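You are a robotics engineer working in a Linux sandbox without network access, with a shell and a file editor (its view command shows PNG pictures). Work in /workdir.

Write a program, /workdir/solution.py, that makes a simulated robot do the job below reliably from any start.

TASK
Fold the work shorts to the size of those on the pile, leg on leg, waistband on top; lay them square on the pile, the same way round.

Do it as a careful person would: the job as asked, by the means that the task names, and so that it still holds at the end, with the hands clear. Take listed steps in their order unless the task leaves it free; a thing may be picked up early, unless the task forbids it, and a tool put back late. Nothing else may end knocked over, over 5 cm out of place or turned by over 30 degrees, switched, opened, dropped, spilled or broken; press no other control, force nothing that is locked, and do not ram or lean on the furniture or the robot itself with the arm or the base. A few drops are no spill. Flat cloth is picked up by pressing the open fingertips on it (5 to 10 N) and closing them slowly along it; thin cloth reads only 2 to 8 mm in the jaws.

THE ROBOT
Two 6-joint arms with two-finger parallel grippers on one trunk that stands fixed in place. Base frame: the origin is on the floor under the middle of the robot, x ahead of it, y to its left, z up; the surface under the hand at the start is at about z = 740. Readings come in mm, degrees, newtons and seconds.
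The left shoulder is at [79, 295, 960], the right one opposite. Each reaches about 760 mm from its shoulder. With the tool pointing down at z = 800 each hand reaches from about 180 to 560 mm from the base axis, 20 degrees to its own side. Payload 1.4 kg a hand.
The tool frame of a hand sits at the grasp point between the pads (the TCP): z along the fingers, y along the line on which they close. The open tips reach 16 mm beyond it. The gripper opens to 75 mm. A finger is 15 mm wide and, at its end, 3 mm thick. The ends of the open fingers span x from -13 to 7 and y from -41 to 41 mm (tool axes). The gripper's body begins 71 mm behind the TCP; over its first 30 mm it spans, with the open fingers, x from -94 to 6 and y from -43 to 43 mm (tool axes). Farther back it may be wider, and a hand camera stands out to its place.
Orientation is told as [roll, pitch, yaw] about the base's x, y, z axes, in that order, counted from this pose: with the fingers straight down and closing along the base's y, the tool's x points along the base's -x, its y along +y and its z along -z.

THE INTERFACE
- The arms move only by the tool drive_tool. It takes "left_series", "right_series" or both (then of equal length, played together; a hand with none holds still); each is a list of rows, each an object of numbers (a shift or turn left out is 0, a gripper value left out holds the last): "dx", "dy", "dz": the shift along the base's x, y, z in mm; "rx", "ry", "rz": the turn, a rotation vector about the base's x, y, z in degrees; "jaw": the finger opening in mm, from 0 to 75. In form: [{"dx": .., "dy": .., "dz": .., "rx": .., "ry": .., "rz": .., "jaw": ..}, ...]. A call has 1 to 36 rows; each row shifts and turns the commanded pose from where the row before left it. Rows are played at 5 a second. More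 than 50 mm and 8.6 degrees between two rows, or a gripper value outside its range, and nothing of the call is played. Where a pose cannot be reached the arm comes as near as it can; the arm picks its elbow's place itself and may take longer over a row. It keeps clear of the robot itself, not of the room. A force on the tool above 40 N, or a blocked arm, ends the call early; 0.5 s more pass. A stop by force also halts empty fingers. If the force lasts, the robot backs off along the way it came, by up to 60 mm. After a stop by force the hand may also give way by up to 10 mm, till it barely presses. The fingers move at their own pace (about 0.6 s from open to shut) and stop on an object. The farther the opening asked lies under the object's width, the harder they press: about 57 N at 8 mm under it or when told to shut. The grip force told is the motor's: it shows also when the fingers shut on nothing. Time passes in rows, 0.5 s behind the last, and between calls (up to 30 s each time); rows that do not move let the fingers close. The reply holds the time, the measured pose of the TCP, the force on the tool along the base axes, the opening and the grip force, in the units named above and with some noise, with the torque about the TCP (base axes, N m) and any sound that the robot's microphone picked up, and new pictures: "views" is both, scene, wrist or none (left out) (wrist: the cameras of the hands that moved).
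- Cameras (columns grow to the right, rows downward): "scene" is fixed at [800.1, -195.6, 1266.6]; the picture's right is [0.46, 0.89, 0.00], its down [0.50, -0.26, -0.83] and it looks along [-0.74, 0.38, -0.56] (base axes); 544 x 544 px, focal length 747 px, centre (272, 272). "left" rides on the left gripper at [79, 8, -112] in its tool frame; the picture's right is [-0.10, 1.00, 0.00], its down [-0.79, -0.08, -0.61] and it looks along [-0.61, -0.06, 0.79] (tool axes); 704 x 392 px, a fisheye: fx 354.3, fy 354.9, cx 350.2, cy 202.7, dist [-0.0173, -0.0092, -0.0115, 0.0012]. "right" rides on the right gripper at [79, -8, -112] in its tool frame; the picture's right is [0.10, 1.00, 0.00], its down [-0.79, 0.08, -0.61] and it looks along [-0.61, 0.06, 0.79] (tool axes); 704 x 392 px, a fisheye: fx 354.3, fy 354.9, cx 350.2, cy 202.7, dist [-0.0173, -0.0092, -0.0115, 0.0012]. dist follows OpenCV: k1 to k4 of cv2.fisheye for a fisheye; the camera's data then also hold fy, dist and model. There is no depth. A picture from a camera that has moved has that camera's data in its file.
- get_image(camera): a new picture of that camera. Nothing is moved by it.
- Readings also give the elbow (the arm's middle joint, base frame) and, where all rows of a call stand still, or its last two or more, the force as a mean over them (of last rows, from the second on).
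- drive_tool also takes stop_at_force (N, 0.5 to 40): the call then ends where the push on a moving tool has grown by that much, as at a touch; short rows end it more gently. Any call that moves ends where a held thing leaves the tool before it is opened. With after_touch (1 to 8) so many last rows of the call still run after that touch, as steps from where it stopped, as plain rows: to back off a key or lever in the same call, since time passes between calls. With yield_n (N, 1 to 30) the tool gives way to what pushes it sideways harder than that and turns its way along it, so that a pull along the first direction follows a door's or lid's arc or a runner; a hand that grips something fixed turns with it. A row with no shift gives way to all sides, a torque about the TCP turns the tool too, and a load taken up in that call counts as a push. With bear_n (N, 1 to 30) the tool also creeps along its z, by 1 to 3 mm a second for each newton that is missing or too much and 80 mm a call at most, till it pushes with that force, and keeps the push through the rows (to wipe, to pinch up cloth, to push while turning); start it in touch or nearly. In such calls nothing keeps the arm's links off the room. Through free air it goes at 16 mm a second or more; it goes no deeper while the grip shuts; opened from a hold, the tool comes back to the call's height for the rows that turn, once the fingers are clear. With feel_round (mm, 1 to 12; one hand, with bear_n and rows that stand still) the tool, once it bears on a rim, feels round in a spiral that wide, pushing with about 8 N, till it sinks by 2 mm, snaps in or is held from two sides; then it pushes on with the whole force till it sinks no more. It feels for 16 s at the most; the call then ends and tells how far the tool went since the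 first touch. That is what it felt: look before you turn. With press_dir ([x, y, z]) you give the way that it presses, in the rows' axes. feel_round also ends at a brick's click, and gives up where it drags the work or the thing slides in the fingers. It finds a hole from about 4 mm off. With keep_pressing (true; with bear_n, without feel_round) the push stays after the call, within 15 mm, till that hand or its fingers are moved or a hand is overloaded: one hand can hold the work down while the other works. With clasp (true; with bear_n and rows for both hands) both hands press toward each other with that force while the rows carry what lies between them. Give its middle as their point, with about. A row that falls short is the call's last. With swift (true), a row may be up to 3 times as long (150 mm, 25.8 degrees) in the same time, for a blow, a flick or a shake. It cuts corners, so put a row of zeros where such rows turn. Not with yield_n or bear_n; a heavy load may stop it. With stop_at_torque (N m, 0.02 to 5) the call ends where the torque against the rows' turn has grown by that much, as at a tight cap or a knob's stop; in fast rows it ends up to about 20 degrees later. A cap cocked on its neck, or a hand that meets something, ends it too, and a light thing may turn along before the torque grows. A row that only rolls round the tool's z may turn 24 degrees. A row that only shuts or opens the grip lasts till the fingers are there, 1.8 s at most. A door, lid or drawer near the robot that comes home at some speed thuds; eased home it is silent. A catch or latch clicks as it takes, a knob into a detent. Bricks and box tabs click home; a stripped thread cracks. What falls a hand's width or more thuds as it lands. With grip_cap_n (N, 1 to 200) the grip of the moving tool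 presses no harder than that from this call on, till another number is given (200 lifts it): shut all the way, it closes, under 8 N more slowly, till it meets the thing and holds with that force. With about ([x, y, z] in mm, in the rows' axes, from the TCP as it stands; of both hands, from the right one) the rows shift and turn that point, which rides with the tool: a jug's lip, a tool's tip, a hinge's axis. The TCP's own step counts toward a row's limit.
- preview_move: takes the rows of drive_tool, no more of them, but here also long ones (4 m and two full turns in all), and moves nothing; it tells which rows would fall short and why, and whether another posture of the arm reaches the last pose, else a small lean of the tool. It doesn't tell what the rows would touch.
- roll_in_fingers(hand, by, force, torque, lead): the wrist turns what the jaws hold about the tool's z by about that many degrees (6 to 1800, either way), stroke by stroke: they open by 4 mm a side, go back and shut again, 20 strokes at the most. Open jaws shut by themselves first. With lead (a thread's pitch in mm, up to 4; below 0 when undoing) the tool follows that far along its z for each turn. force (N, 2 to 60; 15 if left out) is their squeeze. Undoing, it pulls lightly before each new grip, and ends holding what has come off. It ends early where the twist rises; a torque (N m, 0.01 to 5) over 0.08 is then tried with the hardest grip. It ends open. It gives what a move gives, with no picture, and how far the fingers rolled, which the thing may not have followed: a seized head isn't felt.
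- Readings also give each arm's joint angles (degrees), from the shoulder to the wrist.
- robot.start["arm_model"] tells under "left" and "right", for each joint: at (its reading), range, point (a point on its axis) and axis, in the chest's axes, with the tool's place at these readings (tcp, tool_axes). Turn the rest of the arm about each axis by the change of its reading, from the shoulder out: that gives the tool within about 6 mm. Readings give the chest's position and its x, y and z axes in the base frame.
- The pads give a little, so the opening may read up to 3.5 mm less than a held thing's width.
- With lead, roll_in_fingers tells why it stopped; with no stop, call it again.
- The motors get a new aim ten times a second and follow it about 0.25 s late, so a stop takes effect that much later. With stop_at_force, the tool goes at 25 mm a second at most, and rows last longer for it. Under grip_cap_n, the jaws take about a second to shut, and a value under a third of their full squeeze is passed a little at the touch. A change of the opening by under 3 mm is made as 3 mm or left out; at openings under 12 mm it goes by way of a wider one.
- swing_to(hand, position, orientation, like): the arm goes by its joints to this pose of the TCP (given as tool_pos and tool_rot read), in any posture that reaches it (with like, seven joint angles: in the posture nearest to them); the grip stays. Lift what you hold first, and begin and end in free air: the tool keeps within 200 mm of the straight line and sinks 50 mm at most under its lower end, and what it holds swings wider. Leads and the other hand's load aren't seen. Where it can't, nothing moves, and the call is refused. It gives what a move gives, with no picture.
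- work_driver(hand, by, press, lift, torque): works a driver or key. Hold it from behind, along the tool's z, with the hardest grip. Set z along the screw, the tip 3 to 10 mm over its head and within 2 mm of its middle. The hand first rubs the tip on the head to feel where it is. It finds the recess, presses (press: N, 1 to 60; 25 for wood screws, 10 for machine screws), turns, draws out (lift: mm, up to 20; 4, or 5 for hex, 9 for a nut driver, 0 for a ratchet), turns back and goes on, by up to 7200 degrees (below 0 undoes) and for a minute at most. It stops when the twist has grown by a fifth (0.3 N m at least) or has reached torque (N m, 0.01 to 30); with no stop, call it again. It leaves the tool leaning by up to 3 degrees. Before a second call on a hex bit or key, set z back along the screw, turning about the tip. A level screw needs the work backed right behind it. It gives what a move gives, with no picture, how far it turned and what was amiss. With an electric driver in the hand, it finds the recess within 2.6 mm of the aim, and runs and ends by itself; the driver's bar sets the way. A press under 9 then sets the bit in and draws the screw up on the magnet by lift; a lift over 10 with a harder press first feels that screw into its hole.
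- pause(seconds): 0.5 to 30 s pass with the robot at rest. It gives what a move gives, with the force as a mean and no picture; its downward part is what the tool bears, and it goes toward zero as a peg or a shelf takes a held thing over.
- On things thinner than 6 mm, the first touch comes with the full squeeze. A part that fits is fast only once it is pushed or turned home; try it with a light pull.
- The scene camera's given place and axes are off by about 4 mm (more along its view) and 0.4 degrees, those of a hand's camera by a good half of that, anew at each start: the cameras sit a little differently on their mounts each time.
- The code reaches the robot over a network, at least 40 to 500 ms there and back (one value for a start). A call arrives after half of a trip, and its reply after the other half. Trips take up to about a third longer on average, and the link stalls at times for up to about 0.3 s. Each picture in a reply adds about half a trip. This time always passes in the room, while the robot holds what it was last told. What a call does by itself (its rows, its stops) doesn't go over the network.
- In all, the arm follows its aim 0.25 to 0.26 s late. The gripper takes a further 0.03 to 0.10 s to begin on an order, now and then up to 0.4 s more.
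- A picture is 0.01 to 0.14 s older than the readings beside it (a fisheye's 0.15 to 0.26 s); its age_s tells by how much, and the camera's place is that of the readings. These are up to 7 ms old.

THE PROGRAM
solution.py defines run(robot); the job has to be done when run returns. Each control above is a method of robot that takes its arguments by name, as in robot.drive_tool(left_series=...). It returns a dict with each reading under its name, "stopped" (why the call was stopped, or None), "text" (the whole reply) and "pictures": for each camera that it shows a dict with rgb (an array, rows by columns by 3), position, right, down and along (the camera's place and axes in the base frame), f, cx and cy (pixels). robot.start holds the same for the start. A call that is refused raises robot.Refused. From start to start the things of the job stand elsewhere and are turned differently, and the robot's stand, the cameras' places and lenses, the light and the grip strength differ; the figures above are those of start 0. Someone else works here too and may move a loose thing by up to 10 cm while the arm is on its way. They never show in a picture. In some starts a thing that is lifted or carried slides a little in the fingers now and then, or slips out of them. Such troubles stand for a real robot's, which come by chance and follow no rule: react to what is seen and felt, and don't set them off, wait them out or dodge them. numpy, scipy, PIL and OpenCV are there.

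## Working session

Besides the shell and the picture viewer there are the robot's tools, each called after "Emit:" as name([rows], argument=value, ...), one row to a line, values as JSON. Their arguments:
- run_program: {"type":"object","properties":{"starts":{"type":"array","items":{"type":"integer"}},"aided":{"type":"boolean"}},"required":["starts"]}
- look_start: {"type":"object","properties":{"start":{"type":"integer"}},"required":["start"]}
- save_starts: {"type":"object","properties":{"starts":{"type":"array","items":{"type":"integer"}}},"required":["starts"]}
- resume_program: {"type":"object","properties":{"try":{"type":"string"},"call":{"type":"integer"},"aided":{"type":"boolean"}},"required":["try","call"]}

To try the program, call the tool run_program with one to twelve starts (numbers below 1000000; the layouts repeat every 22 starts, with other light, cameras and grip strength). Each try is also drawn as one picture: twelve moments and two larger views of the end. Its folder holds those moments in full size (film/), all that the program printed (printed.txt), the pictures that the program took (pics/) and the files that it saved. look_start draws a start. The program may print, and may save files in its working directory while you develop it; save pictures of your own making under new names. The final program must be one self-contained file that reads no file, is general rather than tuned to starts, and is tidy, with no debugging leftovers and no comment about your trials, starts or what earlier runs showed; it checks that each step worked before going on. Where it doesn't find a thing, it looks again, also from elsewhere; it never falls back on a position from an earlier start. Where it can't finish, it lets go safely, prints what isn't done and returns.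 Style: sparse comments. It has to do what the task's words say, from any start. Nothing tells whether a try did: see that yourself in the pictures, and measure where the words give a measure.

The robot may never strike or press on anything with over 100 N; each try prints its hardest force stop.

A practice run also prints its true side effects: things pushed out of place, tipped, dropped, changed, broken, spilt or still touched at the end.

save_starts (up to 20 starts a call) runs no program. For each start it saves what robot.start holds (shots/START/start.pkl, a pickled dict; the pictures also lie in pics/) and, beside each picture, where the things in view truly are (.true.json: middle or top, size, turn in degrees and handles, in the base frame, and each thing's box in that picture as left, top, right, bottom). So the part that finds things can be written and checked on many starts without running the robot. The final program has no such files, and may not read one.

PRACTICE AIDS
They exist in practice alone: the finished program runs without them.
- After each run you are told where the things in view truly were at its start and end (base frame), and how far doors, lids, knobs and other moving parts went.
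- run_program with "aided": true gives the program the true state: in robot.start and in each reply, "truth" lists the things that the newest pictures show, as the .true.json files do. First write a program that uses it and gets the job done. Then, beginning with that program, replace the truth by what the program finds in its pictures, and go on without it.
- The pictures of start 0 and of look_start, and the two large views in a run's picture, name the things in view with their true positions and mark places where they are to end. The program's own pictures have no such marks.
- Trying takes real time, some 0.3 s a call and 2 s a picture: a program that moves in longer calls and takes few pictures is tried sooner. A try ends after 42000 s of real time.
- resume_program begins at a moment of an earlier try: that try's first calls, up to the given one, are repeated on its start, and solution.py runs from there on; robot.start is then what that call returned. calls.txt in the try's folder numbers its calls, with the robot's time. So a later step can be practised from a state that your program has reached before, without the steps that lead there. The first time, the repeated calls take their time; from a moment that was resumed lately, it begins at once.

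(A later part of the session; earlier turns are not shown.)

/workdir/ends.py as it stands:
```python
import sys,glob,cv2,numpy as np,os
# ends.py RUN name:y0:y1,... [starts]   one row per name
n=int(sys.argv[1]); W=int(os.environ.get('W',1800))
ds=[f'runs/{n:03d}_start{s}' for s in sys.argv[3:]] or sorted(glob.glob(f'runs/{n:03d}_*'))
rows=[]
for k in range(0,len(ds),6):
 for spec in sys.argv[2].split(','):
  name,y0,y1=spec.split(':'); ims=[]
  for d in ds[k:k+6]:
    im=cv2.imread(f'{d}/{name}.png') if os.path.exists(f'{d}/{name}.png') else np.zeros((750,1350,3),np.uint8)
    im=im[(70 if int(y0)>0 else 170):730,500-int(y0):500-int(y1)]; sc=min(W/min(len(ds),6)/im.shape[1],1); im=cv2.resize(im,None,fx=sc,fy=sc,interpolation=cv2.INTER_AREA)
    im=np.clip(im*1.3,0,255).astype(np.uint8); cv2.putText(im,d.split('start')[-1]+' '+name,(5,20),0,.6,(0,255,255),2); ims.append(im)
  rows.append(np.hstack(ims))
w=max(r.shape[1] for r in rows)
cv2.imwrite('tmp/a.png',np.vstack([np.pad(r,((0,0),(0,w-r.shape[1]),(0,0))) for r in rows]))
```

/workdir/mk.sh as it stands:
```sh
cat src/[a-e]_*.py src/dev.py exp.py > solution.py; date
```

```bash
cd /workdir && grep -v '^   T' runs/027_start1/out.txt | grep -v '^#' | cut -c1-150
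```

```text
    l [323.6 231.5 904.3] err[-6.4  1.5  4.3][0.8 1.  1.7] F[0.7, 1.0, 1.5] w74.9 g0.3
    r [349.6 -49.7 901.1] err[-0.5  0.3  1.1][ 0.5 -0.1  0.7] F[-4.8, -3.4, -1.5] w74.9 g0.2
    r [297.   -3.3 852.8] err[-3.1 -3.4  2.8][-0.1  0.1  0.8] F[0.0, -0.5, 2.1] w74.9 g0.1
    r [325.7 -33.6 802.1] err[-4.4 -3.6  2.1][-0.5  0.4 -0.5] F[-0.4, 0.2, 1.9] w74.9 g0.0
    r [299.1  -1.5 801.5] err[-1.  -1.6  1.5][ 0.1 -0.3  0.7] F[1.3, 2.1, 0.4] w74.9 g0.0
SWING {'hand': 'right', 'position': [321.7, 98.7, 881.9], 'orientation': [-2.2, -14.8, 27.8], 'like': [57.4, 47.0, 0.0, 59.9, 61.2, 99.1, 28.9]} t: 11
    r [325.3 100.5 866.5] err[ -4.8 -79.6 -33.5][ -7.4   7.4 -12.9] F[-2.3, -13.7, -3.3] w74.4 g0.1
    !! right hand out of reach, approached as far as the arm can: row 7 (row 7: the arm would meet the other arm; short by 7.0 mm and 2.0 degrees)
SWING {'hand': 'right', 'position': [323.0, 96.8, 883.3], 'orientation': [-3.0, -14.5, 28.9], 'like': [57.3, 47.5, 0.0, 58.8, 62.4, 99.5, 27.8]} t: 13
    r [326.9  97.7 867.4] err[ -3.2 -82.4 -32.6][ -8.4   7.1 -12.1] F[-3.3, -14.4, -2.8] w74.4 g0.1
    !! right hand out of reach, approached as far as the arm can: row 2 (row 2: the arm would meet the other arm; short by 14.0 mm and 3.0 degrees)
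SWING {'hand': 'right', 'position': [323.6, 93.8, 883.3], 'orientation': [-3.9, -14.0, 29.6], 'like': [57.3, 47.8, 0.0, 58.1, 63.4, 99.9, 27.2]} t: 15
    r [327.3  95.1 868.1] err[ -2.8 -84.9 -31.9][ -9.3   6.9 -11.6] F[-4.0, -11.8, -3.7] w74.6 g0.1
    !! right hand out of reach, approached as far as the arm can: row 1 (row 1: the arm would meet the other arm; short by 10.0 mm and 2.0 degrees)
TR the arms fall short of a planned move
    r [296.9  -8.7 791.5] err[-3.2 -8.8 -8.5][-2.1  1.1  0.8] F[4.1, 3.5, -2.0] w74.9 g0.1
    r [352.4 -47.3 894.2] err[ 2.3  2.7 -5.8][ 0.2 -0.4 -0.6] F[-0.3, 0.8, -2.4] w74.9 g0.1
    r [296.8  -3.5 853.3] err[-3.3 -3.6  3.3][-0.1  0.1  0.7] F[0.1, 0.1, 0.8] w74.9 g0.1
    r [326.1 -31.8 803. ] err[-4.  -1.9  3. ][-0.3  0.4 -0.6] F[0.4, 0.1, 1.7] w74.9 g0.2
    r [298.6   0.6 802.9] err[-1.5  0.5  2.9][ 0.4 -0.1  0.5] F[-0.4, -0.4, 1.0] w74.9 g0.0
SWING {'hand': 'right', 'position': [318.9, 95.7, 872.8], 'orientation': [-2.3, -13.4, 27.1], 'like': [57.2, 47.6, 0.0, 60.8, 61.0, 98.7, 29.6]} t: 26
    r [322.9  97.  857.6] err[ -7.1 -83.1 -42.5][ -8.2   8.4 -13.6] F[-3.3, -13.3, -2.0] w74.6 g0.0
    !! right hand out of reach, approached as far as the arm can: row 7 (row 7: the arm would meet the other arm; short by 9.0 mm and 2.0 degrees)
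SWING {'hand': 'right', 'position': [319.4, 94.0, 875.3], 'orientation': [-3.1, -13.0, 28.1], 'like': [57.2, 48.1, 0.0, 59.4, 62.6, 99.0, 28.7]} t: 29
    r [323.3  94.7 859.8] err[ -6.7 -85.4 -40.3][ -9.2   8.3 -12.9] F[-4.1, -13.8, -3.2] w74.6 g0.1
    !! right hand out of reach, approached as far as the arm can: row 2 (row 2: the arm would meet the other arm; short by 18.0 mm and 4.0 degrees)
SWING {'hand': 'right', 'position': [319.9, 91.3, 877.6], 'orientation': [-3.9, -12.6, 28.9], 'like': [57.2, 48.4, 0.0, 58.4, 64.0, 99.3, 28.0]} t: 31
    r [323.3  91.9 861.8] err[ -6.8 -88.1 -38.2][-10.1   8.3 -12.3] F[-4.0, -10.3, -2.8] w74.6 g0.0
    !! right hand out of reach, approached as far as the arm can: row 1 (row 1: the arm would meet the other arm; short by 11.0 mm and 2.0 degrees)
TR the arms fall short of a planned move
    r [296.9  -8.8 792.5] err[-3.2 -8.9 -7.5][-2.3  1.   1. ] F[3.5, 4.2, -2.0] w74.9 g0.0
    r [353.6 -45.8 894.6] err[ 3.5  4.2 -5.4][ 0.3 -0.7 -0.7] F[0.0, 0.2, -2.1] w74.9 g0.1
    r [298.2  -0.7 854.8] err[-1.9 -0.7  4.8][-0.1  0.2  0.9] F[-0.1, 0.3, 1.3] w74.9 g0.0
    r [326.6 -31.  803.9] err[-3.5 -1.1  3.9][-0.4  0.6 -0.5] F[0.3, -0.3, 0.8] w74.9 g0.1
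    r [298.8   0.1 801.6] err[-1.3  0.   1.6][ 0.2 -0.1  0.8] F[1.3, 1.9, 1.0] w74.9 g0.1
```

```bash
cd /workdir && python3 dry.py 12 && sh mk.sh
```

```text
START 12 [190.  80.] (361, -455, -94) [ 318. -291.] 16.0 [43. 42.] [30. 13.]
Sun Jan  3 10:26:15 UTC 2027
```

Emit:
run_program(starts=[177,179,182,185,186,187,188,191,194,195,196,197], aided=true)

```text
start 177: the program ran to its end; ended at 298 s after 102 calls; force stops 0; side effects: none; picture: runs/028_start177/film.png
truly, at the start (base frame, mm): work shorts middle [478.0, -70.0, 743.0], its own corners (two of the hem, then the upper outer ends) [[240.0, 247.0, 747.0], [240.0, -387.0, 746.0], [720.0, -268.0, 747.0], [719.0, 125.0, 751.0]], the middle of its top edge [720.0, -70.0, 742.0], 100% lying open; folded work shorts middle [464.0, -594.0, 764.0], turned -81.0 degrees; folded work shorts middle [469.0, -587.0, 748.0], turned -84.0 degrees
truly, at the end (base frame, mm): work shorts middle [458.0, -576.0, 781.0], its own corners (two of the hem, then the upper outer ends) [[564.0, -742.0, 771.0], [536.0, -734.0, 773.0], [609.0, -606.0, 791.0], [610.0, -595.0, 775.0]], the middle of its top edge [576.0, -416.0, 784.0], 31% lying open

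start 179: the program ran to its end; ended at 238 s after 67 calls; force stops 0; side effects: none; picture: runs/028_start179/film.png
truly, at the start (base frame, mm): work shorts middle [428.0, -20.0, 743.0], its own corners (two of the hem, then the upper outer ends) [[190.0, 297.0, 747.0], [190.0, -337.0, 746.0], [670.0, -218.0, 747.0], [669.0, 175.0, 751.0]], the middle of its top edge [670.0, -20.0, 742.0], 100% lying open
truly, at the end (base frame, mm): work shorts middle [429.0, -517.0, 782.0], its own corners (two of the hem, then the upper outer ends) [[493.0, -693.0, 785.0], [471.0, -689.0, 774.0], [577.0, -578.0, 795.0], [577.0, -578.0, 775.0]], the middle of its top edge [589.0, -400.0, 775.0], 31% lying open; folded work shorts middle [446.0, -542.0, 764.0], turned -95.0 degrees; folded work shorts middle [452.0, -537.0, 748.0], turned -98.0 degrees

start 182: the program ran to its end; ended at 212 s after 67 calls; force stops 0; side effects: none; picture: runs/028_start182/film.png
truly, at the start (base frame, mm): work shorts middle [428.0, 80.0, 743.0], its own corners (two of the hem, then the upper outer ends) [[190.0, 397.0, 747.0], [190.0, -237.0, 746.0], [670.0, -118.0, 747.0], [669.0, 275.0, 751.0]], the middle of its top edge [670.0, 80.0, 742.0], 100% lying open; folded work shorts middle [320.0, -429.0, 764.0], turned -90.0 degrees; folded work shorts middle [326.0, -423.0, 748.0], turned -93.0 degrees
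truly, at the end (base frame, mm): work shorts middle [309.0, -409.0, 781.0], its own corners (two of the hem, then the upper outer ends) [[385.0, -588.0, 781.0], [359.0, -588.0, 771.0], [458.0, -458.0, 794.0], [459.0, -454.0, 774.0]], the middle of its top edge [457.0, -275.0, 782.0], 31% lying open; folded work shorts middle [316.0, -429.0, 764.0], turned -90.0 degrees; folded work shorts middle [326.0, -423.0, 748.0], turned -93.0 degrees

start 185: the program ran to its end; ended at 274 s after 83 calls; force stops 0; side effects: none; picture: runs/028_start185/film.png
truly, at the start (base frame, mm): work shorts middle [478.0, -70.0, 743.0], its own corners (two of the hem, then the upper outer ends) [[240.0, 247.0, 747.0], [240.0, -387.0, 746.0], [720.0, -268.0, 747.0], [719.0, 125.0, 751.0]], the middle of its top edge [720.0, -70.0, 742.0], 100% lying open; folded work shorts middle [437.0, -601.0, 764.0], turned -93.0 degrees; folded work shorts middle [443.0, -596.0, 748.0], turned -96.0 degrees
truly, at the end (base frame, mm): work shorts middle [429.0, -589.0, 782.0], its own corners (two of the hem, then the upper outer ends) [[478.0, -777.0, 778.0], [464.0, -757.0, 773.0], [570.0, -655.0, 793.0], [578.0, -650.0, 775.0]], the middle of its top edge [591.0, -466.0, 787.0], 31% lying open

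start 186: the program ran to its end; ended at 360 s after 114 calls; force stops 0; side effects: none; picture: runs/028_start186/film.png
truly, at the start (base frame, mm): work shorts middle [428.0, -20.0, 743.0], its own corners (two of the hem, then the upper outer ends) [[190.0, 297.0, 747.0], [190.0, -337.0, 746.0], [670.0, -218.0, 747.0], [669.0, 175.0, 751.0]], the middle of its top edge [670.0, -20.0, 742.0], 100% lying open
truly, at the end (base frame, mm): work shorts middle [391.0, -514.0, 782.0], its own corners (two of the hem, then the upper outer ends) [[402.0, -695.0, 777.0], [396.0, -694.0, 774.0], [532.0, -599.0, 792.0], [534.0, -597.0, 775.0]], the middle of its top edge [566.0, -419.0, 783.0], 30% lying open; folded work shorts middle [422.0, -549.0, 764.0], turned -102.0 degrees; folded work shorts middle [429.0, -545.0, 748.0], turned -105.0 degrees

start 187: the program ran to its end; ended at 330 s after 107 calls; force stops 0; side effects: none; picture: runs/028_start187/film.png
truly, at the start (base frame, mm): work shorts middle [428.0, -70.0, 743.0], its own corners (two of the hem, then the upper outer ends) [[190.0, 247.0, 747.0], [190.0, -387.0, 746.0], [670.0, -268.0, 747.0], [669.0, 125.0, 751.0]], the middle of its top edge [670.0, -70.0, 742.0], 100% lying open; folded work shorts middle [457.0, -582.0, 764.0], turned -79.0 degrees; folded work shorts middle [462.0, -575.0, 748.0], turned -82.0 degrees
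truly, at the end (base frame, mm): work shorts middle [445.0, -572.0, 782.0], its own corners (two of the hem, then the upper outer ends) [[546.0, -721.0, 781.0], [509.0, -726.0, 773.0], [599.0, -621.0, 792.0], [596.0, -620.0, 772.0]], the middle of its top edge [583.0, -444.0, 779.0], 30% lying open

start 188: the program ran to its end; ended at 220 s after 69 calls; force stops 0; side effects: none; picture: runs/028_start188/film.png
truly, at the start (base frame, mm): work shorts middle [428.0, 80.0, 743.0], its own corners (two of the hem, then the upper outer ends) [[190.0, 397.0, 747.0], [190.0, -237.0, 746.0], [670.0, -118.0, 747.0], [669.0, 275.0, 751.0]], the middle of its top edge [670.0, 80.0, 742.0], 100% lying open; folded work shorts middle [361.0, -455.0, 764.0], turned -94.0 degrees; folded work shorts middle [367.0, -449.0, 748.0], turned -96.0 degrees
truly, at the end (base frame, mm): work shorts middle [345.0, -433.0, 782.0], its own corners (two of the hem, then the upper outer ends) [[374.0, -621.0, 785.0], [368.0, -620.0, 766.0], [498.0, -485.0, 802.0], [497.0, -485.0, 777.0]], the middle of its top edge [510.0, -310.0, 777.0], 31% lying open; folded work shorts middle [361.0, -455.0, 764.0], turned -94.0 degrees; folded work shorts middle [367.0, -449.0, 748.0], turned -96.0 degrees

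start 191: the program ran to its end; ended at 210 s after 67 calls; force stops 0; side effects: none; picture: runs/028_start191/film.png
truly, at the start (base frame, mm): work shorts middle [428.0, -20.0, 743.0], its own corners (two of the hem, then the upper outer ends) [[190.0, 297.0, 747.0], [190.0, -337.0, 746.0], [670.0, -218.0, 747.0], [669.0, 175.0, 751.0]], the middle of its top edge [670.0, -20.0, 742.0], 100% lying open; folded work shorts middle [315.0, -536.0, 764.0], turned -96.0 degrees; folded work shorts middle [321.0, -530.0, 748.0], turned -99.0 degrees
truly, at the end (base frame, mm): work shorts middle [361.0, -460.0, 778.0], its own corners (two of the hem, then the upper outer ends) [[499.0, -367.0, 752.0], [350.0, -699.0, 773.0], [438.0, -613.0, 777.0], [532.0, -378.0, 745.0]], the middle of its top edge [483.0, -424.0, 792.0], 39% lying open; folded work shorts middle [315.0, -536.0, 764.0], turned -96.0 degrees; folded work shorts middle [321.0, -531.0, 748.0], turned -99.0 degrees

start 194: the program ran to its end; ended at 368 s after 120 calls; force stops 0; side effects: none; picture: runs/028_start194/film.png
truly, at the start (base frame, mm): work shorts middle [428.0, -70.0, 743.0], its own corners (two of the hem, then the upper outer ends) [[190.0, 247.0, 747.0], [190.0, -387.0, 746.0], [670.0, -268.0, 747.0], [669.0, 125.0, 751.0]], the middle of its top edge [670.0, -70.0, 742.0], 100% lying open; folded work shorts middle [374.0, -576.0, 764.0], turned -91.0 degrees; folded work shorts middle [380.0, -570.0, 748.0], turned -94.0 degrees
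truly, at the end (base frame, mm): work shorts middle [353.0, -555.0, 782.0], its own corners (two of the hem, then the upper outer ends) [[409.0, -737.0, 784.0], [401.0, -724.0, 773.0], [499.0, -603.0, 807.0], [501.0, -606.0, 773.0]], the middle of its top edge [512.0, -436.0, 774.0], 31% lying open; folded work shorts middle [374.0, -577.0, 764.0], turned -91.0 degrees; folded work shorts middle [379.0, -571.0, 748.0], turned -94.0 degrees

start 195: the program ran to its end; ended at 199 s after 67 calls; force stops 0; side effects: none; picture: runs/028_start195/film.png
truly, at the start (base frame, mm): work shorts middle [428.0, -20.0, 743.0], its own corners (two of the hem, then the upper outer ends) [[190.0, 297.0, 747.0], [190.0, -337.0, 746.0], [670.0, -218.0, 747.0], [669.0, 175.0, 751.0]], the middle of its top edge [670.0, -20.0, 742.0], 100% lying open
truly, at the end (base frame, mm): work shorts middle [344.0, -532.0, 781.0], its own corners (two of the hem, then the upper outer ends) [[368.0, -724.0, 772.0], [342.0, -713.0, 773.0], [470.0, -633.0, 790.0], [463.0, -627.0, 775.0]], the middle of its top edge [524.0, -457.0, 780.0], 31% lying open; folded work shorts middle [350.0, -551.0, 764.0], turned -106.0 degrees; folded work shorts middle [357.0, -547.0, 748.0], turned -109.0 degrees

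start 196: the program ran to its end; ended at 223 s after 69 calls; force stops 0; side effects: none; picture: runs/028_start196/film.png
truly, at the start (base frame, mm): work shorts middle [428.0, -20.0, 743.0], its own corners (two of the hem, then the upper outer ends) [[190.0, 297.0, 747.0], [190.0, -337.0, 746.0], [670.0, -218.0, 747.0], [669.0, 175.0, 751.0]], the middle of its top edge [670.0, -20.0, 742.0], 100% lying open
truly, at the end (base frame, mm): work shorts middle [389.0, -550.0, 782.0], its own corners (two of the hem, then the upper outer ends) [[467.0, -721.0, 776.0], [437.0, -731.0, 775.0], [538.0, -607.0, 789.0], [524.0, -604.0, 773.0]], the middle of its top edge [538.0, -427.0, 776.0], 31% lying open; folded work shorts middle [405.0, -563.0, 764.0], turned -92.0 degrees; folded work shorts middle [410.0, -557.0, 748.0], turned -94.0 degrees

start 197: the program ran to its end; ended at 189 s after 69 calls; force stops 0; side effects: none; picture: runs/028_start197/film.png
truly, at the start (base frame, mm): work shorts middle [428.0, -20.0, 743.0], its own corners (two of the hem, then the upper outer ends) [[190.0, 297.0, 747.0], [190.0, -337.0, 746.0], [670.0, -218.0, 747.0], [669.0, 175.0, 751.0]], the middle of its top edge [670.0, -20.0, 742.0], 100% lying open
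truly, at the end (base frame, mm): work shorts middle [387.0, -541.0, 781.0], its own corners (two of the hem, then the upper outer ends) [[480.0, -703.0, 769.0], [454.0, -718.0, 769.0], [540.0, -579.0, 788.0], [527.0, -580.0, 773.0]], the middle of its top edge [521.0, -399.0, 777.0], 31% lying open; folded work shorts middle [396.0, -558.0, 764.0], turned -82.0 degrees; folded work shorts middle [401.0, -551.0, 748.0], turned -85.0 degrees
```

```bash
cd /workdir && cat > rep.sh <<'E'
for d in runs/$1_*; do echo "== $d $(cat $d/printed.txt | tr '\n' ' ' | cut -c1-400)"; grep -hE "^($2)" $d/out.txt | cut -c1-200; grep -h '!!' $d/out.txt | head -2; grep -h REL $d/out.txt | tail -1 | sed 's/\] \[[0-9]*\.0.*//'; done
E
sh rep.sh 028 'HALF|OUT|AGAIN|Not|Once'; python3 ends.py 28 half:380:-220,end:-240:-790
```

```text
== runs/028_start177 
Once more: the fingers missed some of the cloth.
HALF [166.9 158.4] 19.6 1.0 ([[-3, -307], [2, -316], [478, -185], [471, -184], [463, 3]], 771.0)
AGAIN True [ 1.7 -0.9] 0.9796511627906976 0.9722222222222222
OUT [-1.7  6.8  2.6  4.9] [ 445. -334.] 30.0 [107. 146.] [85. 29.] [  27.  -268.5]
REL [[215, -320], [188, -308], [280, -193], [283, -182], [277, 0]] 801.0 C [[30, -5], [4, -274], [215, -320], [277, 0]
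== runs/028_start179 
HALF [163.7 148.6] 21.4 1.0 ([[27, -318], [12, -319], [480, -185], [465, -187], [465, -9]], 773.0)
AGAIN True [ 0.8 -2.2] 0.9923664122137404 0.75
OUT [  9.4   0.1   6.6 -12.5] [ 423. -368.] 46.0 [53. 53.] [32. 21.] [  27.  -264.6]
REL [[199, -304], [177, -302], [273, -182], [273, -182], [269, -4]] 804.0 C [[6, -285], [199, -304], [271, 0], [18, -2]
== runs/028_start182 
HALF [164.2 138.1] 21.5 1.0 ([[-5, -300], [11, -315], [482, -180], [471, -182], [470, -1]], 764.0)
AGAIN True [4.9 3.1] 0.8076923076923077 0.5
OUT [4.3 4.6 0.7 3.3] [ 278. -248.] 0.0 [63. 65.] [38. 26.] [  27.  -269.1]
REL [[208, -317], [182, -317], [281, -187], [282, -183], [280, -4]] 799.0 C [[15, -288], [208, -317], [280, -4], [24, 0]
== runs/028_start185 
HALF [164.9 133.5] 21.6 1.0 ([[2, -312], [32, -309], [475, -182], [478, -184], [470, 4]], 782.0)
AGAIN True [ 1.8 -1.4] 0.9920634920634921 0.6944444444444444
OUT [ 6.5  8.5  0.3 12. ] [ 462. -337.] 46.0 [ 95. 156.] [95.  0.] [  27.  -268.2]
REL [[189, -331], [174, -311], [275, -204], [282, -199], [286, -14]] 810.0 C [[-6, -270], [189, -331], [286, -14], [30, -12]
== runs/028_start186 
HALF [158.5 151.9] 19.9 1.0 ([[34, -327], [11, -315], [485, -189], [469, -192], [473, -12]], 771.0)
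Once more: the fingers missed some of the cloth.
HALF [162.1 156.4] 18.9 0.88 ([[22, -324], [12, -317], [459, -191], [452, -187], [446, -9]], 778.0)
Once more: the fingers missed some of the cloth.
HALF [170.9 168.4] 15.4 0.73 ([[23, -323], [17, -318], [433, -191], [426, -188], [420, -8]], 789.0)
AGAIN True [-0.4 -2.4] 0.9214659685863874 1.0
OUT [ 32.  -10.    3.7 -11.2] [ 433. -363.] 54.0 [65. 83.] [59.  8.] [  27.  -258.5]
Not done: the folded shorts do not lie square on the pile (they reach 32 mm beyond its edge).
REL [[150, -305], [144, -305], [257, -184], [259, -182], [253, -1]] 814.0 C [[-28, -279], [150, -305], [252, 0], [4, -12]
== runs/028_start187 
HALF [144.2 128.7] 23.0 0.97 ([[0, -304], [13, -307], [484, -178], [470, -182], [455, -4]], 778.0)
Once more: the fingers missed some of the cloth.
HALF [141.6 116. ] 24.7 0.9 ([[6, -304], [29, -314], [465, -204], [456, -203], [461, -25]], 774.0)
AGAIN True [ 1.2 -1. ] 0.9834437086092715 0.8611111111111112
OUT [13.4 13.8  1.8  1.1] [ 432. -346.] 28.0 [108. 125.] [65. 50.] [  27. -259.]
REL [[200, -311], [163, -309], [271, -223], [268, -222], [289, -47]] 823.0 C [[32, -16], [-2, -278], [193, -316], [290, -43]
== runs/028_start188 
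HALF [160.5 151.6] 19.5 1.0 ([[9, -315], [-1, -304], [477, -184], [465, -187], [471, -6]], 770.0)
AGAIN True [3.5 0.2] 0.8391608391608392 0.6944444444444444
OUT [14.2  6.6  7.  -1.7] [ 324. -297.] 18.0 [43. 42.] [30. 13.] [  27.  -267.6]
REL [[164, -323], [157, -322], [278, -178], [277, -178], [278, -3]] 803.0 C [[-7, -284], [164, -323], [278, -1], [23, -2]
== runs/028_start191 
HALF [165.3 137.6] 23.1 0.99 ([[29, -298], [5, -317], [476, -193], [425, -143], [467, -22]], 773.0)
AGAIN False [4.  1.8] 1.0 0.3333333333333333
OUT [ 4.  40.3 67.2 -4.3] [ 285. -377.] 28.0 [43. 42.] [30. 13.] [  27.  -268.7]
Not done: the folded shorts do not lie square on the pile (they reach 67 mm beyond its edge).
REL [[304, 29], [191, -316], [269, -222], [338, 22], [294, -29]] 805.0 C [[-7, -275], [191, -316], [342, 38], [212, 100]
== runs/028_start194 
Once more: the fingers missed some of the cloth.
HALF [179.4 173.6] 18.4 0.97 ([[1, -309], [6, -313], [468, -184], [431, -126], [462, -7]], 774.0)
Once more: the fingers missed some of the cloth.
HALF [197.2 182. ] 14.7 0.71 ([[10, -312], [15, -314], [443, -180], [405, -119], [438, -6]], 775.0)
AGAIN True [ 3.7 -2. ] 0.9958847736625515 0.6944444444444444
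OUT [13.2  2.9  2.1  1.6] [ 371. -372.] 34.0 [79. 91.] [55. 27.] [  27.  -259.1]
REL [[177, -317], [169, -305], [264, -182], [266, -185], [275, -15]] 811.0 C [[-6, -281], [177, -317], [274, -8], [14, -11]
== runs/028_start195 
HALF [159.6 144.9] 20.6 1.0 ([[-2, -308], [10, -315], [483, -182], [472, -185], [471, -5]], 769.0)
AGAIN True [ 1.1 -1.4] 0.9836956521739131 0.5277777777777778
OUT [5.4 6.5 0.7 0.3] [ 350. -387.] 48.0 [43. 42.] [30. 13.] [  27.  -266.7]
REL [[204, -319], [176, -316], [277, -204], [269, -200], [280, -20]] 807.0 C [[-2, -275], [204, -319], [280, -20], [37, -5]
== runs/028_start196 
HALF [164.5 145.9] 19.7 1.0 ([[2, -313], [7, -320], [480, -184], [462, -188], [468, -7]], 770.0)
AGAIN True [ 2.2 -1. ] 0.9959349593495935 0.6944444444444444
OUT [7.8 0.1 0.1 1.2] [ 404. -360.] 38.0 [79. 91.] [55. 27.] [  27.  -268.5]
REL [[206, -314], [177, -325], [273, -197], [259, -195], [267, -17]] 813.0 C [[7, -299], [206, -314], [268, -12], [26, -20]
== runs/028_start197 
HALF [161.6 138.9] 21.8 0.99 ([[8, -313], [11, -322], [483, -186], [464, -186], [470, -8]], 763.0)
AGAIN True [3.3 0.4] 0.9956709956709957 0.6666666666666666
OUT [ 2.7  8.   1.5 -2.6] [ 335. -396.] 24.0 [53. 53.] [32. 21.] [  27.  -268.5]
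REL [[202, -313], [174, -325], [279, -199], [266, -198], [285, -18]] 804.0 C [[36, -2], [8, -288], [202, -313], [286, -15]
```

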